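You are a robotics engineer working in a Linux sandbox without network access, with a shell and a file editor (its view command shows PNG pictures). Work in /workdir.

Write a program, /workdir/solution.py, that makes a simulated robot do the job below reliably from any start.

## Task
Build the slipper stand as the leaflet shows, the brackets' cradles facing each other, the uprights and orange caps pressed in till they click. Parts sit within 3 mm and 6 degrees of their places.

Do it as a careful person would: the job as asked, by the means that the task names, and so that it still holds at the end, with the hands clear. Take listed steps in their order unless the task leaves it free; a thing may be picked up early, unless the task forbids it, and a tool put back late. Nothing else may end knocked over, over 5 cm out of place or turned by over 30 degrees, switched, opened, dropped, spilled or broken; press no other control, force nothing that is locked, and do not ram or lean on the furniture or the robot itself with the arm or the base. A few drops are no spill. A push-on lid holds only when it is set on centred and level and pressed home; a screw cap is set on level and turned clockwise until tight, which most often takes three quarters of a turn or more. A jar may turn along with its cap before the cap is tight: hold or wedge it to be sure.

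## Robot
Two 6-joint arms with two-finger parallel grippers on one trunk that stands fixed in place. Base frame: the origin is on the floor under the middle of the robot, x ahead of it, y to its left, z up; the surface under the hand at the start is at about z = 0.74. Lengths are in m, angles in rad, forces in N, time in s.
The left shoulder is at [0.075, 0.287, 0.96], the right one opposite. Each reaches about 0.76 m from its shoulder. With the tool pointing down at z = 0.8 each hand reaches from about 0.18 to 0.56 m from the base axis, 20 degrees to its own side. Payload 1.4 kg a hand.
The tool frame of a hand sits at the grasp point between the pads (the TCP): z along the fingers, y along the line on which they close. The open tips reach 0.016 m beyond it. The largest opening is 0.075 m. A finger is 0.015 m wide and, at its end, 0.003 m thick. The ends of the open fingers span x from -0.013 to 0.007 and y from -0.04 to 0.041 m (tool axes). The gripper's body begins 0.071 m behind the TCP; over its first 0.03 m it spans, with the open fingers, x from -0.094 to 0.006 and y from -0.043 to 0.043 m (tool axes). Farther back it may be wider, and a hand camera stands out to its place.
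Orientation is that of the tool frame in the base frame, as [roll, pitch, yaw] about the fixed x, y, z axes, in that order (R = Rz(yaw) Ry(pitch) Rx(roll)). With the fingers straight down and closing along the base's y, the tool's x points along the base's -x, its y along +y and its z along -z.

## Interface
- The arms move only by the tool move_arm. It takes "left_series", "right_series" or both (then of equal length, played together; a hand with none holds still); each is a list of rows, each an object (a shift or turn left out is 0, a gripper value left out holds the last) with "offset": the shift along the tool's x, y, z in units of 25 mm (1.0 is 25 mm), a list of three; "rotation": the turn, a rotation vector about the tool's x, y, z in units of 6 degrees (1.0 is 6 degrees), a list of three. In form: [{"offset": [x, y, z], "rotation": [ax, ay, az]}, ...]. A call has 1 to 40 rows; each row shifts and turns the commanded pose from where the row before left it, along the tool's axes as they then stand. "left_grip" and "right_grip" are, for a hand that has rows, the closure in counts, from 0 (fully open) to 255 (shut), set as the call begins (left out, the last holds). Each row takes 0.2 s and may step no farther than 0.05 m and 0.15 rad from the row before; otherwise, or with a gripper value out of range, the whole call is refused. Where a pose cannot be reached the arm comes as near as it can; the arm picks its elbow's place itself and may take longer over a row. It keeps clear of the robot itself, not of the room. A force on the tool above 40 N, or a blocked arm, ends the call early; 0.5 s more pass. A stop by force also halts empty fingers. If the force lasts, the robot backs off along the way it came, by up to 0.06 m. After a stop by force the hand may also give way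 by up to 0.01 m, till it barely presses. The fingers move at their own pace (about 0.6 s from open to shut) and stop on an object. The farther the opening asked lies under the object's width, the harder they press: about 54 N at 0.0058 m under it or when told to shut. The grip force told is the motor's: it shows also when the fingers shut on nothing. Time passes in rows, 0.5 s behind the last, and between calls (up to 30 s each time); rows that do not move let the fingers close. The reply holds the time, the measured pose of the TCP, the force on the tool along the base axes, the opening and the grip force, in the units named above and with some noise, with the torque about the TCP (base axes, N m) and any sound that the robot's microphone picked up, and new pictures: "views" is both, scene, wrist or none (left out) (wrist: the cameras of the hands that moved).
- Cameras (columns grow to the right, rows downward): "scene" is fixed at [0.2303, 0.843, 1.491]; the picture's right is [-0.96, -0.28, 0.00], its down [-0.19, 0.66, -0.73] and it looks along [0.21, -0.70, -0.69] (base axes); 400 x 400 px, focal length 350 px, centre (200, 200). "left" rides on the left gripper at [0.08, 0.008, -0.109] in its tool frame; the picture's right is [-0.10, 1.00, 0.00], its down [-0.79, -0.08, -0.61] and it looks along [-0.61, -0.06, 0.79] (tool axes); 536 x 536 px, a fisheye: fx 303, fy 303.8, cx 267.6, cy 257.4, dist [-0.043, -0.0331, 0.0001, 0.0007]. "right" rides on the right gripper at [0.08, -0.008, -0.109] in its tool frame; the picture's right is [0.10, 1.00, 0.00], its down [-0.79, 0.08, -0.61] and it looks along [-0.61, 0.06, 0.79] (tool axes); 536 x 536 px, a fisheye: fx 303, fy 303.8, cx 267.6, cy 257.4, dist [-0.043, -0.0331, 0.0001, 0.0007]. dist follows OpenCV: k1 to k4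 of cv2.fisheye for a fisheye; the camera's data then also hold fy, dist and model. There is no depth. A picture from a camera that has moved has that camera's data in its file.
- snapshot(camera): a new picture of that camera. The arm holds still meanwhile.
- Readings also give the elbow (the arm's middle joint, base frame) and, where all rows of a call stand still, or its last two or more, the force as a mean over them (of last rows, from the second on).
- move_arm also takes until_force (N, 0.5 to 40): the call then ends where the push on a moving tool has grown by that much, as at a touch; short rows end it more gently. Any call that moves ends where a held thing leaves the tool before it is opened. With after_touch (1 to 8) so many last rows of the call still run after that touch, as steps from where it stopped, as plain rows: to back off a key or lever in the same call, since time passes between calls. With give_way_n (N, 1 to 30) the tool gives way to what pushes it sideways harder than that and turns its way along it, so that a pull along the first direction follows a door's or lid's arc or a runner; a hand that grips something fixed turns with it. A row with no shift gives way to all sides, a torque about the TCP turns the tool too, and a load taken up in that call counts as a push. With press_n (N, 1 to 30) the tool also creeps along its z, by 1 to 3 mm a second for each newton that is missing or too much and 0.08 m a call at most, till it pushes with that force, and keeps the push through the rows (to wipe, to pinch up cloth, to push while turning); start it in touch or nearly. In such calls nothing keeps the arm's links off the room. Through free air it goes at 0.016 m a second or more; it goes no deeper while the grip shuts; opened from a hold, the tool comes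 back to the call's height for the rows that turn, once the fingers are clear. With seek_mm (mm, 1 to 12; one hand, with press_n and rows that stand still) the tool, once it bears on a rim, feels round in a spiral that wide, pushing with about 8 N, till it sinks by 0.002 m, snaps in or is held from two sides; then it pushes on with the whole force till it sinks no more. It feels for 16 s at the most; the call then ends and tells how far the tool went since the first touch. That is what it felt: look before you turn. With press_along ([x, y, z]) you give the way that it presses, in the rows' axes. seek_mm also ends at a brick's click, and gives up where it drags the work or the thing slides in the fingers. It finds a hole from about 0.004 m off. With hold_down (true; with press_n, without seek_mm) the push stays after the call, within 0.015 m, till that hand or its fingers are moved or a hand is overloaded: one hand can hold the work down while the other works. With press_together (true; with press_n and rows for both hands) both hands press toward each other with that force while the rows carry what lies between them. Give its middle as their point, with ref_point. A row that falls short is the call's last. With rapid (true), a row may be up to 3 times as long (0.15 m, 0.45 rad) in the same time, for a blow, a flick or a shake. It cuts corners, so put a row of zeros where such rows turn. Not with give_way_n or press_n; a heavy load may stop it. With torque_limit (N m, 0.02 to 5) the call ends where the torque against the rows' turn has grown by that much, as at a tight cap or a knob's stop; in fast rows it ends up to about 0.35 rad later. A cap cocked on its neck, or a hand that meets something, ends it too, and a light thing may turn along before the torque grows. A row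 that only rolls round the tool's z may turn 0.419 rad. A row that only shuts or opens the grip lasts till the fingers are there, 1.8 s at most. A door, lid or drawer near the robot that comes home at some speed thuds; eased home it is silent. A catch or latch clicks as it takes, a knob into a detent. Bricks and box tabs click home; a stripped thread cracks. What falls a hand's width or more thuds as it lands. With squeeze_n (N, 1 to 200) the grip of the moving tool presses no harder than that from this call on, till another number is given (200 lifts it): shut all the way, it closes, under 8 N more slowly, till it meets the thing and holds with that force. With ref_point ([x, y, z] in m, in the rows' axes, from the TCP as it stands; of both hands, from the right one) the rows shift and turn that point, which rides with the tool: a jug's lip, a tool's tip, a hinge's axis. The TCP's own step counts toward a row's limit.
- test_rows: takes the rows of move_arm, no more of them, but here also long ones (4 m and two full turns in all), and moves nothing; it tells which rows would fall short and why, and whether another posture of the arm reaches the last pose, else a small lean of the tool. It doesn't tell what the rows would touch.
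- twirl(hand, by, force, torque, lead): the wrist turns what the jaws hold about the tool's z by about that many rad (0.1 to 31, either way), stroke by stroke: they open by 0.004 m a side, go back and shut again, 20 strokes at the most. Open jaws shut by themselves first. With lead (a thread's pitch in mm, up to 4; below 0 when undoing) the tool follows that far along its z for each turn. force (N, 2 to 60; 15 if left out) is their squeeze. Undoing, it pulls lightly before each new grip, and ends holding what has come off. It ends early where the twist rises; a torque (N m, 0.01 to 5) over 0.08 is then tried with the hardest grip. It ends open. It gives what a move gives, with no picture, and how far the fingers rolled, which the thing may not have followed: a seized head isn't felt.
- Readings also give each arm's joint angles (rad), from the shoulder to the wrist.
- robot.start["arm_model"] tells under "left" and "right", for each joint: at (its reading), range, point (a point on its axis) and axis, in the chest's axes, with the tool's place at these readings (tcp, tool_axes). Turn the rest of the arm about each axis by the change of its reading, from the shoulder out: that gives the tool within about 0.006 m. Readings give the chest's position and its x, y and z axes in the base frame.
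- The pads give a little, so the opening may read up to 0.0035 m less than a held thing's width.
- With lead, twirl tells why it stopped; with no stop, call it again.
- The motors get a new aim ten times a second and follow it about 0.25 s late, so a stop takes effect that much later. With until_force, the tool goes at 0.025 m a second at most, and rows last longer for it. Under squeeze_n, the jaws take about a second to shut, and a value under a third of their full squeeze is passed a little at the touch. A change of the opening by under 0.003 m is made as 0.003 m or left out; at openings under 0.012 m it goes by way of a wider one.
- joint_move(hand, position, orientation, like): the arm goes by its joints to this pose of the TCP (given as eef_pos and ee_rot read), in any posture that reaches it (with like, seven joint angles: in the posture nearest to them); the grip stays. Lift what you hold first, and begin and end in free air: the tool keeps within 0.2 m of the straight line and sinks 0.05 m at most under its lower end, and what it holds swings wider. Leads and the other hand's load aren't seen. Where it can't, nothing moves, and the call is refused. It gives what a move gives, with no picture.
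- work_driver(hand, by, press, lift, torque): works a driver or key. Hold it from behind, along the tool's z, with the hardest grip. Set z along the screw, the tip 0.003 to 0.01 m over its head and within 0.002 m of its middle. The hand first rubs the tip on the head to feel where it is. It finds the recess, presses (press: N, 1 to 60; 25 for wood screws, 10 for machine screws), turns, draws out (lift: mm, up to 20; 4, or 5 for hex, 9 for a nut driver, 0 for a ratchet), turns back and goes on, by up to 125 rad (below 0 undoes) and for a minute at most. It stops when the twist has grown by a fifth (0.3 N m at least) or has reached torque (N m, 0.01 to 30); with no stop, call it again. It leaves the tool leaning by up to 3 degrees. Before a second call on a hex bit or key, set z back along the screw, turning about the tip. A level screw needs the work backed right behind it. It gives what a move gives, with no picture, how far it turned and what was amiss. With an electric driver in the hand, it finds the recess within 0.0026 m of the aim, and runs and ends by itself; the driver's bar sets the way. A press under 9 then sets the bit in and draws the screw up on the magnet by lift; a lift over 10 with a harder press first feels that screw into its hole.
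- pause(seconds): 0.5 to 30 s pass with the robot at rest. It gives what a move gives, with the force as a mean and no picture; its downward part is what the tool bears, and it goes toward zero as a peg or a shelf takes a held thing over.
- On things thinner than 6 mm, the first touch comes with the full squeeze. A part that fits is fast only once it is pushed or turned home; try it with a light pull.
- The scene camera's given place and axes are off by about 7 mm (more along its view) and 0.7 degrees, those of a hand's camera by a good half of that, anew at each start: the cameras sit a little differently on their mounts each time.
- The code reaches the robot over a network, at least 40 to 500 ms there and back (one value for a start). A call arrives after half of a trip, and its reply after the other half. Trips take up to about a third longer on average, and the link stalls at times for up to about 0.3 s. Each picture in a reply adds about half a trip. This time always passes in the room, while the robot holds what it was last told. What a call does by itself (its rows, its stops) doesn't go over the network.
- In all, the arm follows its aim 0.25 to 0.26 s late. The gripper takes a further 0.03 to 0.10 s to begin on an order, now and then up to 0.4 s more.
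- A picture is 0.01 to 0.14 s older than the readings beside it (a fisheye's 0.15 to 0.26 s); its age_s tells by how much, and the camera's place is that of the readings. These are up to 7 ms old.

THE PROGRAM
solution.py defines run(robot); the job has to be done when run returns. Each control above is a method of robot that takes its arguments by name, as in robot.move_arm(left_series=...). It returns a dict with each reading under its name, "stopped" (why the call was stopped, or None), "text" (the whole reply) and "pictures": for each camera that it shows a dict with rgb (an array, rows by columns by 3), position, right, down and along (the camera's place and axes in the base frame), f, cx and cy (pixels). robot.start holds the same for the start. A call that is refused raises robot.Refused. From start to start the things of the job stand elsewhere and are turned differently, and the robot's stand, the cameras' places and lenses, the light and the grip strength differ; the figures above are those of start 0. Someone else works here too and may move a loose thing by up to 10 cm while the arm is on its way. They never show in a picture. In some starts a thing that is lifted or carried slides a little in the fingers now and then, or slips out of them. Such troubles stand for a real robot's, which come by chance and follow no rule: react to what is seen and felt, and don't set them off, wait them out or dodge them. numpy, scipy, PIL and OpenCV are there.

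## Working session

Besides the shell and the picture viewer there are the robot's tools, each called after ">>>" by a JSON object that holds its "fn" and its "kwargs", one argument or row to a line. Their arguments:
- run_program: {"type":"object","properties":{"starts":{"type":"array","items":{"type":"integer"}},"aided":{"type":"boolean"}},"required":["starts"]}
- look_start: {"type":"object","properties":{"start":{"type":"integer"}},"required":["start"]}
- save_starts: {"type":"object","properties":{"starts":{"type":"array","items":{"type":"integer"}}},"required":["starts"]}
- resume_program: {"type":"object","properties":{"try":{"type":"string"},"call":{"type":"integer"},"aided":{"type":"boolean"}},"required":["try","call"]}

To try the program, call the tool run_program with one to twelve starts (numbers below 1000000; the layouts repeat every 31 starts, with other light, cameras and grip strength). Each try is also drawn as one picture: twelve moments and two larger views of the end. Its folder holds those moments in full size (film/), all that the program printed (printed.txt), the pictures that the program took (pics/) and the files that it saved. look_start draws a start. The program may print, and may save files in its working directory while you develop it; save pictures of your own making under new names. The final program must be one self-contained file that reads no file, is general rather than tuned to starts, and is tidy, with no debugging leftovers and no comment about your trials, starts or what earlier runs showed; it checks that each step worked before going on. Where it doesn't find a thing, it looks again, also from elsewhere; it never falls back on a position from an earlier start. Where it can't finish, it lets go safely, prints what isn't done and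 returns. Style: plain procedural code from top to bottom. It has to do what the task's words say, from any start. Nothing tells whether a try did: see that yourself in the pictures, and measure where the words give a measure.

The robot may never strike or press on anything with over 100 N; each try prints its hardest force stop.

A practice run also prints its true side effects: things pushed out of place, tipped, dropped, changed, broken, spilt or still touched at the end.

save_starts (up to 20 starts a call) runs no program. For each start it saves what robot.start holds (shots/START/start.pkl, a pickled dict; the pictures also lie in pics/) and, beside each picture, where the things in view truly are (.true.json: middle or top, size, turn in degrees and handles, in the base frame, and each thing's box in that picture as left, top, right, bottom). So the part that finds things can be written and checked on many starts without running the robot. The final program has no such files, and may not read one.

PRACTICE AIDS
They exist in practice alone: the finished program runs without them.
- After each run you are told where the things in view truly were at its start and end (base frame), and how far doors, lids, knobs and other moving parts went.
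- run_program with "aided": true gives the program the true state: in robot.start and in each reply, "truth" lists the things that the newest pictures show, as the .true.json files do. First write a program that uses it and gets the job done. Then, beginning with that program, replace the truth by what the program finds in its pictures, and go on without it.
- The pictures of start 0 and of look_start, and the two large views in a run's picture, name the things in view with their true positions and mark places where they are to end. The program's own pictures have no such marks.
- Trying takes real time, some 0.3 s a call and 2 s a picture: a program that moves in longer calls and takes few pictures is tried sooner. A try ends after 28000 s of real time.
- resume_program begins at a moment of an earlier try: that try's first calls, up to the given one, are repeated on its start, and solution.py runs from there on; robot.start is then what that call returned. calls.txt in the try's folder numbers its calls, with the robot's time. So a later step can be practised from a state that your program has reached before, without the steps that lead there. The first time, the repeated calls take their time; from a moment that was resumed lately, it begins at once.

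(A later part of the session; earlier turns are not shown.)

```bash
cd /workdir; cat src/8_handle.py
```

```text
# ---------------------------------------------------------------- handling

SLACKS = {kind: np.r_[np.array(place) / 1000, np.array(turn) * DEG] for kind, place, turn in (
    ('tube', (0.5, 0.5, 1.5), (0.8, 0.8, 4)), ('bracket', (0.5, 0.5, 1.5), (1, 0.5, 0.25)),
    ('rod', (1, 0.6, 1.5), (0.4, 4, 0.4)), ('cap', (0.5, 0.5, 1.5), (2, 2, 5)), ('hand', (1, 1, 1), (1.5, 1.5, 2)))}
# How far above its place a part may be and yet be guided by its seat.
ENGAGED = {'tube': 0.012, 'bracket': 0.007, 'rod': 0.007, 'cap': 0.006}
TOPS = {'tube': 0.075 * Z, 'cap': 0.009 * Z}
# A picture tells little of how far away a tip is, so the later tries at a seat aim farther off and nearer.
TRIES = np.array([0, 0, -2, 2, -4, 4, 0, -6, 6, 0]) / 1000
ROD_SLOPE = 5 * DEG
MOST_LEAD = 0.215
MOST_PRESSES = 4


def is_held(arm):
    """Whether the part is still between the fingers; if not, it is lost."""
    part = arm['held']
    if part is not None and arm['width'] < 0.004:
        lose(part)
        arm['held'] = None
    return arm['held'] is not None


def withdraw(arm, opening):
    send(arm, [arm['aim']] * 3, opening)
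    return glide(arm, backed(tool_of(arm), 0.05))


def pick(arm, part, grasp):
    """Takes a part and lifts it; says whether the hand has it."""
    width, origin = float(thickness(part['kind'], inv(grasp))), np.zeros(3)
    part.update(fresh=False, firm=False)
    if not travel(arm, backed(part['pose'] @ grasp, 0.05), width + 0.016):
        return False
    for distance in (0.022, 0.008):
        if not look(arm, part)['sure'] or is_missing(part):
            return False
        glide(arm, backed(part['pose'] @ grasp, distance))
    settle(arm, backed(part['pose'] @ grasp, 0.006), origin, 2 * SLACKS['hand'])
    settle(arm, part['pose'] @ grasp, origin, SLACKS['hand'], 4)
    if not is_pressing(arm):
        send(arm, [arm['aim']] * 4, 0)
    if abs(arm['width'] + 0.001 - width) > 0.004:
        withdraw(arm, width + 0.016)
        return False
    look(arm, part)
    offset = untwist(inv(tool_of(arm)) @ part['pose'] @ grasp) * (1, 0, 1, 0, 1, 0)
    part.update(arm=arm, hold=twist(offset) @ inv(grasp), taken=twist(offset) @ inv(grasp), rides=False)
    arm['held'] = part
    glide(arm, raised(tool_of(arm), 0.04), 0.008)
    return is_held(arm)


def lower(arm, goal, tip, slack, depth):
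    """Goes down to just past the goal in small steps, till the part is held up. Close over the rim it waits till it
    is centred; in the hole it lets that guide it."""
    stalls = waits = 0
    for _ in range(24):
        miss = miss_of(arm, goal, tip)
        gap = -miss[2] - depth
        if miss[2] > 0.001 or stalls >= (4 if abs(gap) > 0.002 and -miss[2] > 0.006 else 2):
            break
        wait = depth and 0.0005 < gap < 0.005 and waits < 4 and norm(miss[:2] / slack[:2]) > 1.8
        step = miss * np.r_[[gap > -0.002] * 2, 1, 1, 1, 1]
        step[2] = 0 if wait else -0.003 if gap > -0.003 else -0.005
        if not nudge(arm, step, tip, slack if wait else np.r_[slack[:2], 0.0008, slack[3:]]):
            break
        waits += wait
        stalls = stalls + 1 if not wait and miss_of(arm, goal, tip)[2] < miss[2] + 0.001 else 0


def push(arm, force, point):
    """Bears down at a point on the tool, by commanding each joint as far on as it will give under that force.
    Says whether the arm could: too long a lead counts as a blocked arm."""
    give = jacobian(arm, arm['q'], carry(tool_of(arm), [point])[0])[2] * -force / STIFFNESS
    arm['sense'] = np.clip(give / 0.01, -1, 1)
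    aim = arm['q'] + give + lag_of(arm, arm['sense'])
    lead = norm((tool_of(arm, aim) - tool_of(arm))[:3, 3])
    return lead < MOST_LEAD and aim[2] > 0.4 and send(arm, np.linspace(arm['aim'], aim, 3)[1:])


def has_clicked(arm):
    """Whether the arm heard a part snap home, and not pop out again."""
    return arm['heard'].rfind('snap') > arm['heard'].rfind('pop')


def press(arm, point, forces, stray):
    """Presses harder and harder till there is a click or the point strays."""
    start = tool_of(arm)
    for force in forces:
        miss = miss_of(arm, start, point)
        if has_clicked(arm) or norm(miss[:2]) > stray or miss[2] > 0.03 or norm(miss[3:]) > 5 * DEG:
            break
        if not push(arm, force, point):
            break


def tipped(T, short, angle):
    """A rod's pose, drawn back from the wall at its tip, with the other end raised."""
    tip, axis = carry(T, [TIPS['rod']])[0], T[:3, 2]
    return pose(tip + short * axis, angle * np.cross(axis, Z)) @ pose(-tip) @ T


def feel(part, view, rise):
    """A part that stands on a rim is higher by rise than was thought; the picture then tells how far out it is."""
    tool = tool_of(part['arm'])
    T = tried(part, raised(place_of(part), rise), pose(tool[:3, 3]), spread((2, 2, 0.2), 0.5), [view], (8, 5, 3))[1]
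    part['hold'] = part['taken'] = inv(tool) @ T


def put(arm, part, seat):
    """Takes the held part to a seat and lowers it in, a rod with its tip first; says whether it went in.
    What has to click there is pressed."""
    kind, depth = part['kind'], seat['depth']
    slack = SLACKS[kind] if depth else 2 * SLACKS['hand']

    def goal(height):
        T = tipped(seat_pose(seat), 0.005, ROD_SLOPE) if kind == 'rod' and seat['final'] else seat_pose(seat)
        return pose(aside + height * Z) @ T @ inv(part['hold'])

    def tip():
        return carry(part['hold'], [TIPS[kind]])[0]

    def height():
        return -miss_of(arm, goal(0), tip())[2]

    arm['heard'] = ''
    for attempt, farther in enumerate(TRIES):
        sight = unit((carry(tool_of(arm), [tip()])[0] - camera_of(arm, arm['q'])[:3, 3]) * (1, 1, 0))
        aside = farther * sight + RANDOM.normal(0, 0.001 * (attempt > 5), 3) * (1, 1, 0)
        if attempt == 0 or norm(miss_of(arm, goal(depth + 0.012), tip())[:3]) > 0.02:
            look(arm)
            seat.update(suited(arm, seat)[1])
            if not travel(arm, goal(depth + 0.02)) and is_held(arm):
                continue
            if is_held(arm) and look(arm)['sure']:
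                glide(arm, goal(depth + 0.009), 0.006)
        if not is_held(arm):
            return False
        if not look(arm)['stand' if seat['rides'] else 'sure']:
            glide(arm, raised(tool_of(arm), 0.04))
            continue
        settle(arm, goal(depth + 0.007), tip(), slack * (3, 3, 3, 1.5, 1.5, 1.5), 4)
        lower(arm, goal(0.002 if kind == 'rod' else 0 if seat['final'] or not depth else 0.005), tip(), slack, depth)
        if not depth or not is_held(arm):
            return is_held(arm)
        if kind != 'rod' and (seat['final'] or height() > ENGAGED[kind]):
            press(arm, tip(), (5, 9), 0.012)
            if seat['final'] and kind in TOPS and height() < ENGAGED[kind]:
                press(arm, tip(), range(13, 26, 3), 0.008)
            push(arm, 0, tip())
        if has_clicked(arm) or not is_held(arm):
            return is_held(arm)
        view = look(arm)
        astray = norm(miss_of(arm, goal(0), tip())[:2] - aside[:2])
        if -0.008 < height() < ENGAGED[kind] and astray < (0.006 if kind == 'rod' else 0.011):
            return True
        if kind in TOPS and view['sure'] and -0.004 < height() - depth < 0.015:
            feel(part, view, depth - 0.0003 - height())
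        glide(arm, raised(tool_of(arm), depth + 0.008 - height()), 0.006)
    return False


def lay_down(arm, seat):
    """Slides a rod's tip up to the wall of its cradle, and lowers the other end into the cradle opposite."""
    for angle in (ROD_SLOPE, 0):
        glide(arm, raised(tipped(seat_pose(seat), -0.004, angle), 0.001) @ inv(arm['held']['hold']), 0.004)


def let_go(arm, seat):
    """Opens the fingers, draws back and looks. The part rests as its seat makes it, about where it was held."""
    part, T = arm['held'], seat_pose(seat)
    off = untwist(inv(pose(T[:3, 3])) @ place_of(part) @ inv(T) @ pose(T[:3, 3]))
    if part['kind'] == 'rod' or not seat['final']:
        push(arm, 0, np.zeros(3))
    if norm(off[:3]) < 0.015:
        off *= (0, 0, part['kind'] != 'rod' and off[2] > 0.002, 0, 0, 0) if seat['depth'] else (1, 1, 0, 0, 0, 1)
    part.update(pose=shifted(pose(T[:3, 3]), off) @ T, arm=None, rides=seat['rides'], doubted=False)
    part['stops'].append(T[:3, 3])
    arm['held'] = None
    withdraw(arm, arm['width'] + 0.016)
    part['clicked'] = has_clicked(arm)
    part['fresh'] = look(arm, part)['sure'] and not is_missing(part) and (part['kind'] != 'cap' or seat['final'])


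def set_aside(arm, seats):
    """Leaves the held part in one of these seats or in some other free one."""
    part = arm['held']
    for _, seat in sorted((suited(arm, s) for s in seats + half_way_seats(part)), key=first)[:3]:
        if put(arm, part, seat) or not is_held(arm):
            break
    if is_held(arm):
        let_go(arm, seat)


def make_move(move):
    """Takes a part to a seat, or, where it won't go in, sets it down elsewhere."""
    arm, part, seat = move['arm'], move['part'], move['seat']
    home = new_seat(part['pose'], DEPTHS[part['kind']] * part['firm'])
    if not pick(arm, part, move['grasp']):
        arm['failures'].append(home['pose'][:3, 3])
    elif put(arm, part, seat):
        if seat['final'] and part['kind'] == 'rod':
            lay_down(arm, seat)
        if is_held(arm):
            let_go(arm, seat)
    elif is_held(arm):
        arm['failures'].append(seat_pose(seat)[:3, 3])
        set_aside(arm, [home])


def press_home(part):
    """Presses a part that stands in its seat down with the tips of the shut fingers, till it clicks.
    After several tries without a click the work goes on as if there had been one."""
    def top():
        return pose(carry(part['pose'], [TOPS[part['kind']]])[0])

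    turns, ways = aimed(*(grid(np.arange(-120, 121, 10), np.arange(10, 61, 5)) * DEG).T) @ pose(-TOE), []
    for arm in ARMS.values():
        tools = top() @ turns
        q = joints_for(arm, np.array([tools, raised(tools, 0.03)]))
        cost = strain(arm, q).sum(0) + 30 * (1 + tools[:, 2, 2]) + 20 * q[0, :, 4] ** 2 + 0.5 * arm['parked']
        cost[clearance(arm_balls(arm, q[0], 0), obstacles(arm, part))[0] < 0.003] = np.inf
        ways.append((cost.min(), arm, turns[cost.argmin()]))
    cost, arm, turn = min(ways, key=first)
    part.update(fresh=False, presses=part['presses'] + 1, clicked=part['presses'] >= MOST_PRESSES)
    if np.isinf(cost) or not travel(arm, raised(top() @ turn, 0.03)):
        return
    send(arm, [arm['aim']] * 2, 0)
    for height in (0.014, 0.007):
        if not look(arm, part)['sure'] or is_missing(part):
            return
        glide(arm, raised(top() @ turn, height), 0.006)
    settle(arm, raised(top() @ turn, 0.006), TOE, SLACKS['hand'] * (1, 1, 2, 2, 2, 2))
    arm['heard'] = ''
    lower(arm, raised(top() @ turn, -0.004), TOE, SLACKS['hand'], 0.006)
    press(arm, TOE, (8, 12, 16, 19, 21, 23, 26, 30), 0.0045)
    push(arm, 0, TOE)
    glide(arm, raised(tool_of(arm), 0.03))
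    part['clicked'] |= has_clicked(arm)


def shove(part):
    """Pushes a part that can't be taken where it lies a little way into the open, with the shut fingers."""
    cost, arm, start, way = best_shove(part)
    part['fresh'] = False
    if np.isinf(cost) or not travel(arm, raised(start, 0.04)):
        return
    send(arm, [arm['aim']] * 2, 0)
    for height in (0.018, 0.004):
        if not look(arm, part)['sure'] or is_missing(part):
            return
        glide(arm, raised(start, height), 0.006)
    for share in np.linspace(0, 1, 6):
        settle(arm, pose(share * way) @ start, TOE, 3 * SLACKS['hand'], 2)
    part['pose'] = pose(0.5 * way) @ part['pose']
    glide(arm, raised(pose(-0.1 * way) @ tool_of(arm), 0.04))


# ---------------------------------------------------------------- the job

def take_stock(kind):
    """Marks as done the parts of a kind that are home; returns the seats that are still to be filled."""
    seats = []
    for seat in final_seats(kind):
        for part in (p for p in PARTS if p['kind'] == kind and not p['done']):
            if part['clicked'] if kind in TOPS else part['fresh']:
                if sits_in(part, seat, 0.02 if part['clicked'] else 0.004):
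                    part.update(done=True, rides=True, firm=kind != 'rod')
                    part['pose'] = seat_pose(seat) if part['firm'] else part['pose']
        if not any(p['kind'] == kind and p['done'] and sits_in(p, seat, 0.02) for p in PARTS):
            seats.append(seat)
    return seats


def survey(kind):
    """Looks at both ends of the stand and takes back what isn't seen in its place; says whether all parts of the
    kind are. The rods only lie in their cradles, so they are checked again with the caps."""
    parts = [p for p in PARTS if p['kind'] == kind]
    for y in (-0.1, 0.1) if ARMS['left']['parked'] else (0.1, -0.1):
        point = carry(PARTS[0]['pose'], [(0, y, parts[0]['pose'][2, 3])])[0]
        for view in view_of(point, 0.25, 0, np.sign(y) * X * (kind == 'rod')):
            for part in parts + [p for p in PARTS if (kind, p['kind']) == ('cap', 'rod') and p['done']]:
                count, found = tried(part, part['pose'], *leeway(part), [view], (3, 2.5))[2]
                if count > 20 and found < (0.25 if part['clicked'] or part['doubted'] else 0.55) * count:
                    part.update(done=False, fresh=False, firm=False, clicked=False, doubted=True)
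    return all(part['done'] for part in parts)


def fit_all(kind):
    """Brings all parts of a kind home; says whether that worked."""
    for _ in range(36):
        if not take_stock(kind) and survey(kind):
            return True
        seats = take_stock(kind)
        if not seats:
            continue
        parts = [p for p in PARTS if p['kind'] == kind and not p['done']]
        known = [p for p in parts if p['pose'] is not None]
        lost = [p for p in parts if p['pose'] is None and p['searches'] < (1 if known else 2)]
        standing = [p for p in known if kind in TOPS and sits_in(p, seats[0], ENGAGED[kind])]
        if lost:
            search(lost[0])
        elif standing:
            press_home(standing[0]) if standing[0]['fresh'] else inspect(standing[0])
        elif known:
            known = [p for p in known if is_in_the_way(p, seats[0])] or known
            move = best_move(known, seats[0])
            if not move['part']['fresh']:
                inspect(move['part'])
            elif np.isfinite(move['cost']):
                make_move(move)
            else:
                RANDOM.shuffle(SPOTS, axis=1)
                shove(known[RANDOM.integers(len(known))])
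        else:
            break
    return not take_stock(kind)


def get_bearings(robot):
    """Finds the board and the parts, and lets each hand learn where it truly is."""
    for hand in ('left', 'right'):
        ARMS[hand] = new_arm(robot, hand)
    PARTS.clear()
    new_part('bottom', pose(STAND_X * X))
    for x, y in HOLDERS:
        new_part('tube', pose((x, y, 0.075)))
    for y in FORKS:
        new_part('rod', pose((0, y, 0.016), Y * np.pi / 2))
    for kind in ['bracket'] * 2 + ['cap'] * 4:
        new_part(kind)
    board, score = find_board(*scene_picture(robot.start))
    for arm in ARMS.values():
        arm['board'] = board
    for arm in ARMS.values():
        park(arm)
    board, score = max((board, score), find_board(*scene_picture(robot.snapshot(camera='scene'))), key=lambda b: b[1])
    for arm in ARMS.values():
        arm['board'] = board
    for point, distance in (((0, 0.22, 0), 0.33), ((0, 0.33, 0), 0.26), ((-0.08, 0.2, 0), 0.22)):
        view_of(np.array(point), distance)
    pick_out([view for point, distance in (((0, -0.2, 0), 0.33), ((-0.08, -0.36, 0), 0.3), ((0.1, -0.33, 0), 0.3))
              for view in view_of(np.array(point), distance)])


def clear_hands():
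    """Sets down what a hand still holds, and takes both arms out of the way."""
    for arm in ARMS.values():
        if is_held(arm):
            set_aside(arm, [])
        park(arm)


def unfinished():
    return [kind for kind in ('tube', 'bracket', 'rod', 'cap') if take_stock(kind)]


def run(robot):
    get_bearings(robot)
    for _ in range(7):
        if not unfinished() or not fit_all(unfinished()[0]):
            break
    clear_hands()
    for kind in unfinished():
        print(f'Not done: {len(take_stock(kind))} of the {kind}s are not in their places.')
    unheard = [part['kind'] for part in PARTS if part['done'] and part['presses'] > MOST_PRESSES]
    for kind in unheard:
        print(f'Not sure: one {kind} is in its place, but may not have clicked.')
    if not unfinished() and not unheard:
        print('The stand is built.')
```

>>> {"fn": "run_program", "kwargs": {
  "starts": [1030,1032,1033,1034,1035,1036,1037,1038,1039,1040,1041,1042]
}}

```text
start 1030: the program ran to its end; ended at 1258 s after 640 calls; force stops 0; side effects: none; picture: runs/026_start1030/film.png
truly, at the start (base frame, m): side bracket middle [0.455, -0.206, 0.772], turned -90.0 degrees; side bracket middle [0.521, -0.273, 0.77], turned -93.0 degrees; shelf rod middle [0.42, 0.231, 0.768], turned 0.0 degrees; shelf rod middle [0.42, 0.286, 0.768], turned 0.0 degrees; shelf rod middle [0.42, 0.341, 0.768], turned 0.0 degrees; shelf rod middle [0.42, 0.396, 0.768], turned 0.0 degrees; upright tube middle [0.455, -0.335, 0.827], turned -90.0 degrees; upright tube middle [0.455, -0.395, 0.827], turned -90.0 degrees; upright tube middle [0.535, -0.335, 0.827], turned -90.0 degrees; upright tube middle [0.535, -0.395, 0.827], turned -90.0 degrees; corner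 cap middle [0.298, -0.301, 0.764], turned 91.0 degrees; corner cap middle [0.411, -0.341, 0.764], turned -3.0 degrees; corner cap middle [0.34, -0.295, 0.764], turned -132.0 degrees; corner cap middle [0.359, -0.412, 0.764], turned -95.0 degrees; slipper stand bottom middle [0.45, 0.01, 0.775], turned -90.0 degrees; slipper stand board middle [0.42, 0.01, 0.755], turned -90.0 degrees
truly, at the end (base frame, m): side bracket middle [0.451, 0.162, 0.928], turned -90.0 degrees; side bracket middle [0.45, -0.137, 0.928], turned 90.0 degrees; shelf rod middle [0.388, 0.014, 0.929], turned -90.0 degrees; shelf rod middle [0.514, 0.013, 0.929], turned -90.0 degrees; shelf rod middle [0.472, 0.014, 0.929], turned -90.0 degrees; shelf rod middle [0.43, 0.014, 0.929], turned -90.0 degrees; upright tube middle [0.546, 0.162, 0.853], turned -24.0 degrees; upright tube middle [0.545, -0.138, 0.853], turned -65.0 degrees; upright tube middle [0.356, 0.163, 0.853], turned -28.0 degrees; upright tube middle [0.355, -0.137, 0.853], turned 112.0 degrees; corner cap middle [0.546, 0.162, 0.95], turned 138.0 degrees; corner cap middle [0.356, 0.163, 0.95], turned 46.0 degrees; corner cap middle [0.355, -0.137, 0.95], turned -91.0 degrees; corner cap middle [0.545, -0.138, 0.95], turned -39.0 degrees
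The stand is built.

start 1032: the program ran to its end; ended at 1351 s after 690 calls; force stops 0; side effects: none; picture: runs/026_start1032/film.png
truly, at the start (base frame, m): side bracket middle [0.405, -0.106, 0.772], turned -90.0 degrees; side bracket middle [0.405, -0.164, 0.772], turned 90.0 degrees; shelf rod middle [0.37, 0.331, 0.768], turned 0.0 degrees; shelf rod middle [0.37, 0.386, 0.768], turned 0.0 degrees; shelf rod middle [0.37, 0.441, 0.768], turned 0.0 degrees; shelf rod middle [0.37, 0.496, 0.768], turned 0.0 degrees; upright tube middle [0.405, -0.235, 0.827], turned -90.0 degrees; upright tube middle [0.405, -0.295, 0.827], turned -90.0 degrees; upright tube middle [0.485, -0.235, 0.827], turned -90.0 degrees; upright tube middle [0.485, -0.295, 0.827], turned -90.0 degrees; corner cap middle [0.32, -0.22, 0.764], turned 146.0 degrees; corner cap middle [0.339, -0.321, 0.764], turned 102.0 degrees; corner cap middle [0.446, -0.202, 0.764], turned 92.0 degrees; corner cap middle [0.232, -0.143, 0.764], turned 21.0 degrees; slipper stand bottom middle [0.4, 0.11, 0.775], turned -90.0 degrees; slipper stand board middle [0.37, 0.11, 0.755], turned -90.0 degrees
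truly, at the end (base frame, m): side bracket middle [0.395, 0.261, 0.928], turned -89.0 degrees; side bracket middle [0.399, -0.039, 0.928], turned 91.0 degrees; shelf rod middle [0.334, 0.111, 0.929], turned -89.0 degrees; shelf rod middle [0.46, 0.113, 0.929], turned -89.0 degrees; shelf rod middle [0.418, 0.112, 0.929], turned -89.0 degrees; shelf rod middle [0.376, 0.112, 0.929], turned -89.0 degrees; upright tube middle [0.49, 0.262, 0.853], turned -44.0 degrees; upright tube middle [0.494, -0.038, 0.853], turned -86.0 degrees; upright tube middle [0.3, 0.26, 0.853], turned -8.0 degrees; upright tube middle [0.304, -0.04, 0.853], turned 75.0 degrees; corner cap middle [0.49, 0.262, 0.95], turned -160.0 degrees; corner cap middle [0.494, -0.038, 0.95], turned 79.0 degrees; corner cap middle [0.3, 0.26, 0.95], turned 152.0 degrees; corner cap middle [0.304, -0.04, 0.95], turned -137.0 degrees; slipper stand bottom middle [0.397, 0.111, 0.775], turned -89.0 degrees
The stand is built.

start 1033: the program ran to its end; ended at 1362 s after 734 calls; force stops 0; side effects: none; picture: runs/026_start1033/film.png
truly, at the start (base frame, m): side bracket middle [0.455, -0.056, 0.772], turned -90.0 degrees; side bracket middle [0.455, -0.114, 0.772], turned 90.0 degrees; shelf rod middle [0.42, 0.381, 0.768], turned 0.0 degrees; shelf rod middle [0.42, 0.436, 0.768], turned 0.0 degrees; shelf rod middle [0.42, 0.491, 0.768], turned 0.0 degrees; shelf rod middle [0.42, 0.546, 0.768], turned 0.0 degrees; upright tube middle [0.455, -0.185, 0.827], turned -90.0 degrees; upright tube middle [0.455, -0.245, 0.827], turned -90.0 degrees; upright tube middle [0.535, -0.185, 0.827], turned -90.0 degrees; upright tube middle [0.535, -0.245, 0.827], turned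 -90.0 degrees; corner cap middle [0.415, -0.204, 0.764], turned 123.0 degrees; corner cap middle [0.337, -0.251, 0.764], turned -30.0 degrees; corner cap middle [0.362, -0.183, 0.764], turned 156.0 degrees; corner cap middle [0.41, -0.257, 0.764], turned -3.0 degrees; slipper stand bottom middle [0.45, 0.16, 0.775], turned -90.0 degrees; slipper stand board middle [0.42, 0.16, 0.755], turned -90.0 degrees
truly, at the end (base frame, m): side bracket middle [0.45, 0.308, 0.928], turned -91.0 degrees; side bracket middle [0.445, 0.01, 0.928], turned 89.0 degrees; shelf rod middle [0.385, 0.16, 0.929], turned -91.0 degrees; shelf rod middle [0.511, 0.159, 0.929], turned -91.0 degrees; shelf rod middle [0.469, 0.16, 0.929], turned -91.0 degrees; shelf rod middle [0.427, 0.16, 0.929], turned -91.0 degrees; upright tube middle [0.545, 0.307, 0.853], turned -34.0 degrees; upright tube middle [0.355, 0.31, 0.853], turned -26.0 degrees; upright tube middle [0.35, 0.01, 0.853], turned -64.0 degrees; upright tube middle [0.54, 0.007, 0.853], turned -72.0 degrees; corner cap middle [0.355, 0.31, 0.95], turned -174.0 degrees; corner cap middle [0.545, 0.307, 0.95], turned 23.0 degrees; corner cap middle [0.35, 0.011, 0.95], turned 154.0 degrees; corner cap middle [0.54, 0.008, 0.95], turned 4.0 degrees; slipper stand bottom middle [0.448, 0.159, 0.775], turned -91.0 degrees; slipper stand board middle [0.42, 0.16, 0.755], turned -90.0 degrees
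The stand is built.

start 1034: the program ran to its end; ended at 1158 s after 619 calls; force stops 0; side effects: none; picture: runs/026_start1034/film.png
truly, at the start (base frame, m): side bracket middle [0.505, -0.055, 0.772], turned -90.0 degrees; side bracket middle [0.505, -0.114, 0.772], turned 90.0 degrees; shelf rod middle [0.47, 0.381, 0.768], turned 0.0 degrees; shelf rod middle [0.47, 0.436, 0.768], turned 0.0 degrees; shelf rod middle [0.47, 0.491, 0.768], turned 0.0 degrees; shelf rod middle [0.47, 0.546, 0.768], turned 0.0 degrees; upright tube middle [0.505, -0.185, 0.827], turned -90.0 degrees; upright tube middle [0.505, -0.245, 0.827], turned -90.0 degrees; upright tube middle [0.585, -0.185, 0.827], turned -90.0 degrees; upright tube middle [0.585, -0.245, 0.827], turned -90.0 degrees; corner cap middle [0.356, -0.166, 0.764], turned 125.0 degrees; corner cap middle [0.345, -0.125, 0.768], turned -90.0 degrees; corner cap middle [0.457, -0.251, 0.764], turned -98.0 degrees; corner cap middle [0.381, -0.241, 0.764], turned -176.0 degrees; slipper stand bottom middle [0.5, 0.16, 0.775], turned -90.0 degrees; slipper stand board middle [0.47, 0.16, 0.755], turned -90.0 degrees
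truly, at the end (base frame, m): side bracket middle [0.499, 0.31, 0.928], turned -90.0 degrees; side bracket middle [0.5, 0.011, 0.928], turned 90.0 degrees; shelf rod middle [0.437, 0.161, 0.929], turned -90.0 degrees; shelf rod middle [0.563, 0.161, 0.929], turned -90.0 degrees; shelf rod middle [0.521, 0.161, 0.929], turned -90.0 degrees; shelf rod middle [0.479, 0.161, 0.929], turned -90.0 degrees; upright tube middle [0.594, 0.311, 0.853], turned -39.0 degrees; upright tube middle [0.404, 0.31, 0.853], turned -49.0 degrees; upright tube middle [0.405, 0.01, 0.853], turned -60.0 degrees; upright tube middle [0.595, 0.011, 0.853], turned -79.0 degrees; corner cap middle [0.404, 0.31, 0.95], turned -149.0 degrees; corner cap middle [0.594, 0.311, 0.95], turned -32.0 degrees; corner cap middle [0.595, 0.011, 0.95], turned -102.0 degrees; corner cap middle [0.405, 0.011, 0.95], turned -159.0 degrees; slipper stand bottom middle [0.499, 0.161, 0.775], turned -90.0 degrees
The stand is built.

start 1035: the program ran to its end; ended at 1254 s after 644 calls; force stops 0; side effects: none; picture: runs/026_start1035/film.png
truly, at the start (base frame, m): side bracket middle [0.305, -0.229, 0.77], turned -13.0 degrees; side bracket middle [0.41, -0.314, 0.77], turned -7.0 degrees; shelf rod middle [0.47, 0.281, 0.768], turned 0.0 degrees; shelf rod middle [0.47, 0.336, 0.768], turned 0.0 degrees; shelf rod middle [0.47, 0.391, 0.768], turned 0.0 degrees; shelf rod middle [0.47, 0.446, 0.768], turned 0.0 degrees; upright tube middle [0.505, -0.285, 0.827], turned -90.0 degrees; upright tube middle [0.505, -0.345, 0.827], turned -90.0 degrees; upright tube middle [0.585, -0.285, 0.827], turned -90.0 degrees; upright tube middle [0.585, -0.345, 0.827], turned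 -90.0 degrees; corner cap middle [0.478, -0.212, 0.764], turned 62.0 degrees; corner cap middle [0.344, -0.366, 0.764], turned -33.0 degrees; corner cap middle [0.542, -0.255, 0.764], turned 103.0 degrees; corner cap middle [0.583, -0.211, 0.764], turned 145.0 degrees; slipper stand bottom middle [0.5, 0.06, 0.775], turned -90.0 degrees; slipper stand board middle [0.47, 0.06, 0.755], turned -90.0 degrees
truly, at the end (base frame, m): side bracket middle [0.502, 0.211, 0.928], turned -90.0 degrees; side bracket middle [0.499, -0.088, 0.928], turned 90.0 degrees; shelf rod middle [0.437, 0.063, 0.929], turned -90.0 degrees; shelf rod middle [0.563, 0.062, 0.929], turned -91.0 degrees; shelf rod middle [0.521, 0.063, 0.929], turned -91.0 degrees; shelf rod middle [0.48, 0.063, 0.929], turned -90.0 degrees; upright tube middle [0.596, 0.211, 0.853], turned -21.0 degrees; upright tube middle [0.406, 0.212, 0.853], turned -24.0 degrees; upright tube middle [0.594, -0.089, 0.853], turned -70.0 degrees; upright tube middle [0.404, -0.088, 0.853], turned -51.0 degrees; corner cap middle [0.597, 0.211, 0.95], turned 112.0 degrees; corner cap middle [0.594, -0.089, 0.95], turned 61.0 degrees; corner cap middle [0.407, 0.213, 0.95], turned 135.0 degrees; corner cap middle [0.404, -0.088, 0.95], turned 161.0 degrees
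The stand is built.

start 1036: the program ran to its end; ended at 1199 s after 618 calls; force stops 0; side effects: none; picture: runs/026_start1036/film.png
truly, at the start (base frame, m): side bracket middle [0.555, -0.206, 0.772], turned -90.0 degrees; side bracket middle [0.555, -0.264, 0.772], turned 90.0 degrees; shelf rod middle [0.52, 0.231, 0.768], turned 0.0 degrees; shelf rod middle [0.52, 0.286, 0.768], turned 0.0 degrees; shelf rod middle [0.52, 0.341, 0.768], turned 0.0 degrees; shelf rod middle [0.52, 0.396, 0.768], turned 0.0 degrees; upright tube middle [0.555, -0.335, 0.827], turned -90.0 degrees; upright tube middle [0.555, -0.395, 0.827], turned -90.0 degrees; upright tube middle [0.635, -0.335, 0.827], turned -90.0 degrees; upright tube middle [0.635, -0.395, 0.827], turned -90.0 degrees; corner cap middle [0.415, -0.234, 0.764], turned 64.0 degrees; corner cap middle [0.473, -0.358, 0.764], turned 134.0 degrees; corner cap middle [0.413, -0.429, 0.764], turned 165.0 degrees; corner cap middle [0.458, -0.415, 0.764], turned 116.0 degrees
truly, at the end (base frame, m): side bracket middle [0.549, 0.159, 0.928], turned -90.0 degrees; side bracket middle [0.55, -0.139, 0.928], turned 90.0 degrees; shelf rod middle [0.487, 0.01, 0.929], turned -90.0 degrees; shelf rod middle [0.613, 0.01, 0.929], turned -90.0 degrees; shelf rod middle [0.571, 0.01, 0.929], turned -90.0 degrees; shelf rod middle [0.529, 0.01, 0.929], turned -90.0 degrees; upright tube middle [0.644, 0.16, 0.853], turned -21.0 degrees; upright tube middle [0.454, 0.16, 0.853], turned -29.0 degrees; upright tube middle [0.645, -0.14, 0.853], turned -69.0 degrees; upright tube middle [0.455, -0.14, 0.853], turned -55.0 degrees; corner cap middle [0.644, 0.16, 0.95], turned 85.0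 degrees; corner cap middle [0.645, -0.139, 0.95], turned 160.0 degrees; corner cap middle [0.455, -0.14, 0.95], turned -139.0 degrees; corner cap middle [0.454, 0.159, 0.95], turned 158.0 degrees
The stand is built.

start 1037: the program ran to its end; ended at 1284 s after 709 calls; force stops 0; side effects: none; picture: runs/026_start1037/film.png
truly, at the start (base frame, m): side bracket middle [0.555, -0.206, 0.772], turned -90.0 degrees; side bracket middle [0.631, -0.268, 0.77], turned 104.0 degrees; shelf rod middle [0.52, 0.231, 0.768], turned 0.0 degrees; shelf rod middle [0.52, 0.286, 0.768], turned 0.0 degrees; shelf rod middle [0.52, 0.341, 0.768], turned 0.0 degrees; shelf rod middle [0.52, 0.396, 0.768], turned 0.0 degrees; upright tube middle [0.555, -0.335, 0.827], turned -90.0 degrees; upright tube middle [0.555, -0.395, 0.827], turned -90.0 degrees; upright tube middle [0.635, -0.335, 0.827], turned -90.0 degrees; upright tube middle [0.635, -0.395, 0.827], turned -90.0 degrees; corner cap middle [0.458, -0.375, 0.764], turned 164.0 degrees; corner cap middle [0.457, -0.32, 0.764], turned 29.0 degrees; corner cap middle [0.405, -0.362, 0.764], turned -11.0 degrees; corner cap middle [0.453, -0.506, 0.751], turned -82.0 degrees; slipper stand bottom middle [0.55, 0.01, 0.775], turned -90.0 degrees; slipper stand board middle [0.52, 0.01, 0.755], turned -90.0 degrees
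truly, at the end (base frame, m): side bracket middle [0.547, 0.161, 0.928], turned -90.0 degrees; side bracket middle [0.549, -0.138, 0.928], turned 90.0 degrees; shelf rod middle [0.485, 0.012, 0.929], turned -90.0 degrees; shelf rod middle [0.611, 0.012, 0.929], turned -90.0 degrees; shelf rod middle [0.569, 0.012, 0.929], turned -90.0 degrees; shelf rod middle [0.527, 0.012, 0.929], turned -90.0 degrees; upright tube middle [0.642, 0.162, 0.853], turned -17.0 degrees; upright tube middle [0.452, 0.161, 0.853], turned -30.0 degrees; upright tube middle [0.644, -0.138, 0.853], turned -71.0 degrees; upright tube middle [0.454, -0.139, 0.853], turned -54.0 degrees; corner cap middle [0.642, 0.162, 0.95], turned -52.0 degrees; corner cap middle [0.644, -0.138, 0.95], turned 43.0 degrees; corner cap middle [0.454, -0.139, 0.95], turned 164.0 degrees; corner cap middle [0.452, 0.161, 0.95], turned -104.0 degrees
The stand is built.

start 1038: the program ran to its end; ended at 1273 s after 607 calls; force stops 0; side effects: none; picture: runs/026_start1038/film.png
truly, at the start (base frame, m): side bracket middle [0.476, -0.466, 0.752], turned -87.0 degrees; side bracket middle [0.405, -0.264, 0.772], turned 90.0 degrees; shelf rod middle [0.37, 0.231, 0.768], turned 0.0 degrees; shelf rod middle [0.37, 0.286, 0.768], turned 0.0 degrees; shelf rod middle [0.37, 0.341, 0.768], turned 0.0 degrees; shelf rod middle [0.37, 0.396, 0.768], turned 0.0 degrees; upright tube middle [0.405, -0.335, 0.827], turned -90.0 degrees; upright tube middle [0.405, -0.395, 0.827], turned -90.0 degrees; upright tube middle [0.485, -0.335, 0.827], turned -90.0 degrees; upright tube middle [0.485, -0.395, 0.827], turned -90.0 degrees; corner cap middle [0.321, -0.36, 0.764], turned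 79.0 degrees; corner cap middle [0.245, -0.275, 0.768], turned -90.0 degrees; corner cap middle [0.256, -0.362, 0.764], turned -79.0 degrees; corner cap middle [0.332, -0.407, 0.764], turned 106.0 degrees; slipper stand bottom middle [0.4, 0.01, 0.775], turned -90.0 degrees; slipper stand board middle [0.37, 0.01, 0.755], turned -90.0 degrees
truly, at the end (base frame, m): side bracket middle [0.401, 0.159, 0.928], turned -90.0 degrees; side bracket middle [0.4, -0.139, 0.928], turned 90.0 degrees; shelf rod middle [0.337, 0.011, 0.929], turned -90.0 degrees; shelf rod middle [0.464, 0.011, 0.929], turned -90.0 degrees; shelf rod middle [0.421, 0.011, 0.929], turned -90.0 degrees; shelf rod middle [0.38, 0.011, 0.929], turned -90.0 degrees; upright tube middle [0.496, 0.159, 0.853], turned -24.0 degrees; upright tube middle [0.495, -0.141, 0.853], turned 101.0 degrees; upright tube middle [0.306, 0.16, 0.853], turned -20.0 degrees; upright tube middle [0.305, -0.14, 0.853], turned -91.0 degrees; corner cap middle [0.495, -0.14, 0.95], turned 155.0 degrees; corner cap middle [0.496, 0.16, 0.95], turned -12.0 degrees; corner cap middle [0.305, -0.14, 0.95], turned 4.0 degrees; corner cap middle [0.306, 0.16, 0.95], turned -126.0 degrees; blue football shirt middle [0.566, 0.55, 0.782], its own corners (two of the hem, then the upper outer ends) [[0.502, 0.558, 0.746], [0.581, 0.574, 0.745], [0.594, 0.477, 0.77], [0.51, 0.601, 0.745]], the middle of its top edge [0.658, 0.49, 0.746], 15% lying open; small laundry basket middle [0.565, 0.545, 0.782], turned -90.0 degrees
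The stand is built.

start 1039: the program ran to its end; ended at 1214 s after 594 calls; force stops 0; side effects: none; picture: runs/026_start1039/film.png
truly, at the start (base frame, m): side bracket middle [0.455, -0.106, 0.772], turned -90.0 degrees; side bracket middle [0.455, -0.164, 0.772], turned 90.0 degrees; shelf rod middle [0.42, 0.331, 0.768], turned 0.0 degrees; shelf rod middle [0.42, 0.386, 0.768], turned 0.0 degrees; shelf rod middle [0.42, 0.441, 0.768], turned 0.0 degrees; shelf rod middle [0.42, 0.496, 0.768], turned 0.0 degrees; upright tube middle [0.455, -0.235, 0.827], turned -90.0 degrees; upright tube middle [0.455, -0.295, 0.827], turned -90.0 degrees; upright tube middle [0.535, -0.235, 0.827], turned -90.0 degrees; upright tube middle [0.535, -0.295, 0.827], turned -90.0 degrees; corner cap middle [0.286, -0.145, 0.764], turned 141.0 degrees; corner cap middle [0.419, -0.285, 0.764], turned -112.0 degrees; corner cap middle [0.411, -0.23, 0.764], turned 162.0 degrees; corner cap middle [0.341, -0.296, 0.764], turned -126.0 degrees; slipper stand bottom middle [0.45, 0.11, 0.775], turned -90.0 degrees; slipper stand board middle [0.42, 0.11, 0.755], turned -90.0 degrees
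truly, at the end (base frame, m): side bracket middle [0.452, 0.26, 0.928], turned -90.0 degrees; side bracket middle [0.45, -0.039, 0.928], turned 90.0 degrees; shelf rod middle [0.388, 0.112, 0.929], turned -90.0 degrees; shelf rod middle [0.515, 0.111, 0.929], turned -90.0 degrees; shelf rod middle [0.472, 0.112, 0.929], turned -90.0 degrees; shelf rod middle [0.43, 0.112, 0.929], turned -90.0 degrees; upright tube middle [0.356, 0.261, 0.853], turned -24.0 degrees; upright tube middle [0.355, -0.039, 0.853], turned -68.0 degrees; upright tube middle [0.545, -0.04, 0.853], turned -70.0 degrees; corner cap middle [0.547, 0.26, 0.95], turned -136.0 degrees; corner cap middle [0.545, -0.04, 0.95], turned -67.0 degrees; corner cap middle [0.357, 0.261, 0.95], turned -152.0 degrees; corner cap middle [0.355, -0.039, 0.95], turned -133.0 degrees; slipper stand bottom middle [0.451, 0.111, 0.775], turned -90.0 degrees
The stand is built.

start 1040: the program ran to its end; ended at 1218 s after 606 calls; force stops 0; side effects: none; picture: runs/026_start1040/film.png
truly, at the start (base frame, m): side bracket middle [0.405, -0.206, 0.772], turned -90.0 degrees; side bracket middle [0.494, -0.245, 0.77], turned 89.0 degrees; shelf rod middle [0.37, 0.231, 0.768], turned 0.0 degrees; shelf rod middle [0.37, 0.286, 0.768], turned 0.0 degrees; shelf rod middle [0.37, 0.341, 0.768], turned 0.0 degrees; shelf rod middle [0.37, 0.396, 0.768], turned 0.0 degrees; upright tube middle [0.405, -0.335, 0.827], turned -90.0 degrees; upright tube middle [0.405, -0.395, 0.827], turned -90.0 degrees; upright tube middle [0.485, -0.335, 0.827], turned -90.0 degrees; upright tube middle [0.485, -0.395, 0.827], turned -90.0 degrees; corner cap middle [0.352, -0.32, 0.764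], turned 64.0 degrees; corner cap middle [0.319, -0.405, 0.764], turned 32.0 degrees; corner cap middle [0.285, -0.343, 0.764], turned 169.0 degrees; corner cap middle [0.446, -0.339, 0.764], turned 87.0 degrees; slipper stand bottom middle [0.4, 0.01, 0.775], turned -90.0 degrees; slipper stand board middle [0.37, 0.01, 0.755], turned -90.0 degrees
truly, at the end (base frame, m): side bracket middle [0.401, 0.159, 0.928], turned -91.0 degrees; side bracket middle [0.398, -0.139, 0.928], turned 89.0 degrees; shelf rod middle [0.337, 0.011, 0.929], turned -91.0 degrees; shelf rod middle [0.462, 0.009, 0.929], turned -91.0 degrees; shelf rod middle [0.421, 0.01, 0.929], turned -91.0 degrees; shelf rod middle [0.379, 0.01, 0.929], turned -91.0 degrees; upright tube middle [0.493, -0.141, 0.853], turned 107.0 degrees; upright tube middle [0.307, 0.161, 0.853], turned -23.0 degrees; upright tube middle [0.303, -0.139, 0.853], turned -76.0 degrees; corner cap middle [0.306, 0.161, 0.95], turned 171.0 degrees; corner cap middle [0.493, -0.141, 0.95], turned 115.0 degrees; corner cap middle [0.303, -0.139, 0.95], turned -108.0 degrees; corner cap middle [0.496, 0.158, 0.95], turned 150.0 degrees; blue football shirt middle [0.566, 0.55, 0.782], its own corners (two of the hem, then the upper outer ends) [[0.502, 0.557, 0.746], [0.581, 0.574, 0.745], [0.594, 0.476, 0.77], [0.511, 0.601, 0.745]], the middle of its top edge [0.659, 0.49, 0.746], 15% lying open; small laundry basket middle [0.565, 0.545, 0.782], turned -90.0 degrees
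The stand is built.

start 1041: the program ran to its end; ended at 1285 s after 743 calls; force stops 0; side effects: none; picture: runs/026_start1041/film.png
truly, at the start (base frame, m): side bracket middle [0.555, -0.206, 0.772], turned -90.0 degrees; side bracket middle [0.555, -0.264, 0.772], turned 90.0 degrees; shelf rod middle [0.52, 0.231, 0.768], turned 0.0 degrees; shelf rod middle [0.52, 0.286, 0.768], turned 0.0 degrees; shelf rod middle [0.52, 0.341, 0.768], turned 0.0 degrees; shelf rod middle [0.52, 0.396, 0.768], turned 0.0 degrees; upright tube middle [0.555, -0.335, 0.827], turned -90.0 degrees; upright tube middle [0.555, -0.395, 0.827], turned -90.0 degrees; upright tube middle [0.635, -0.335, 0.827], turned -90.0 degrees; upright tube middle [0.635, -0.395, 0.827], turned -90.0 degrees; corner cap middle [0.395, -0.215, 0.768], turned -90.0 degrees; corner cap middle [0.377, -0.302, 0.764], turned 149.0 degrees; corner cap middle [0.479, -0.334, 0.764], turned -103.0 degrees; corner cap middle [0.488, -0.417, 0.764], turned 158.0 degrees
truly, at the end (base frame, m): side bracket middle [0.546, 0.16, 0.928], turned -90.0 degrees; side bracket middle [0.547, -0.139, 0.928], turned 90.0 degrees; shelf rod middle [0.484, 0.011, 0.929], turned -90.0 degrees; shelf rod middle [0.61, 0.011, 0.929], turned -90.0 degrees; shelf rod middle [0.568, 0.011, 0.929], turned -90.0 degrees; shelf rod middle [0.526, 0.011, 0.929], turned -90.0 degrees; upright tube middle [0.641, 0.161, 0.853], turned -22.0 degrees; upright tube middle [0.642, -0.14, 0.853], turned -56.0 degrees; upright tube middle [0.452, -0.14, 0.853], turned -81.0 degrees; corner cap middle [0.641, 0.161, 0.95], turned -42.0 degrees; corner cap middle [0.452, -0.14, 0.95], turned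 -90.0 degrees; corner cap middle [0.642, -0.14, 0.95], turned -79.0 degrees; corner cap middle [0.451, 0.16, 0.95], turned -144.0 degrees
The stand is built.

start 1042: the program ran to its end; ended at 1141 s after 592 calls; force stops 0; side effects: none; picture: runs/026_start1042/film.png
truly, at the start (base frame, m): side bracket middle [0.405, -0.156, 0.772], turned -90.0 degrees; side bracket middle [0.405, -0.214, 0.772], turned 90.0 degrees; shelf rod middle [0.37, 0.281, 0.768], turned 0.0 degrees; shelf rod middle [0.37, 0.336, 0.768], turned 0.0 degrees; shelf rod middle [0.37, 0.391, 0.768], turned 0.0 degrees; shelf rod middle [0.37, 0.446, 0.768], turned 0.0 degrees; upright tube middle [0.405, -0.285, 0.827], turned -90.0 degrees; upright tube middle [0.405, -0.345, 0.827], turned -90.0 degrees; upright tube middle [0.485, -0.285, 0.827], turned -90.0 degrees; upright tube middle [0.485, -0.345, 0.827], turned -90.0 degrees; corner cap middle [0.266, -0.224, 0.764], turned -155.0 degrees; corner cap middle [0.349, -0.26, 0.764], turned -37.0 degrees; corner cap middle [0.35, -0.349, 0.764], turned 83.0 degrees; corner cap middle [0.28, -0.328, 0.764], turned -90.0 degrees; slipper stand bottom middle [0.4, 0.06, 0.775], turned -90.0 degrees; slipper stand board middle [0.37, 0.06, 0.755], turned -90.0 degrees
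truly, at the end (base frame, m): side bracket middle [0.401, 0.212, 0.928], turned -90.0 degrees; side bracket middle [0.399, -0.087, 0.928], turned 90.0 degrees; shelf rod middle [0.337, 0.064, 0.929], turned -90.0 degrees; shelf rod middle [0.421, 0.063, 0.929], turned -90.0 degrees; shelf rod middle [0.463, 0.063, 0.929], turned -90.0 degrees; shelf rod middle [0.379, 0.063, 0.929], turned -90.0 degrees; upright tube middle [0.496, 0.212, 0.853], turned 0.0 degrees; upright tube middle [0.306, 0.213, 0.853], turned -24.0 degrees; upright tube middle [0.494, -0.088, 0.853], turned 119.0 degrees; upright tube middle [0.304, -0.087, 0.853], turned -75.0 degrees; corner cap middle [0.494, -0.088, 0.95], turned 114.0 degrees; corner cap middle [0.496, 0.212, 0.95], turned -3.0 degrees; corner cap middle [0.306, 0.213, 0.95], turned -139.0 degrees; corner cap middle [0.304, -0.087, 0.95], turned 50.0 degrees; blue football shirt middle [0.566, 0.6, 0.782], its own corners (two of the hem, then the upper outer ends) [[0.502, 0.607, 0.746], [0.581, 0.624, 0.745], [0.594, 0.526, 0.77], [0.511, 0.651, 0.745]], the middle of its top edge [0.659, 0.54, 0.746], 15% lying open; small laundry basket middle [0.565, 0.595, 0.782], turned -90.0 degrees
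The stand is built.
```

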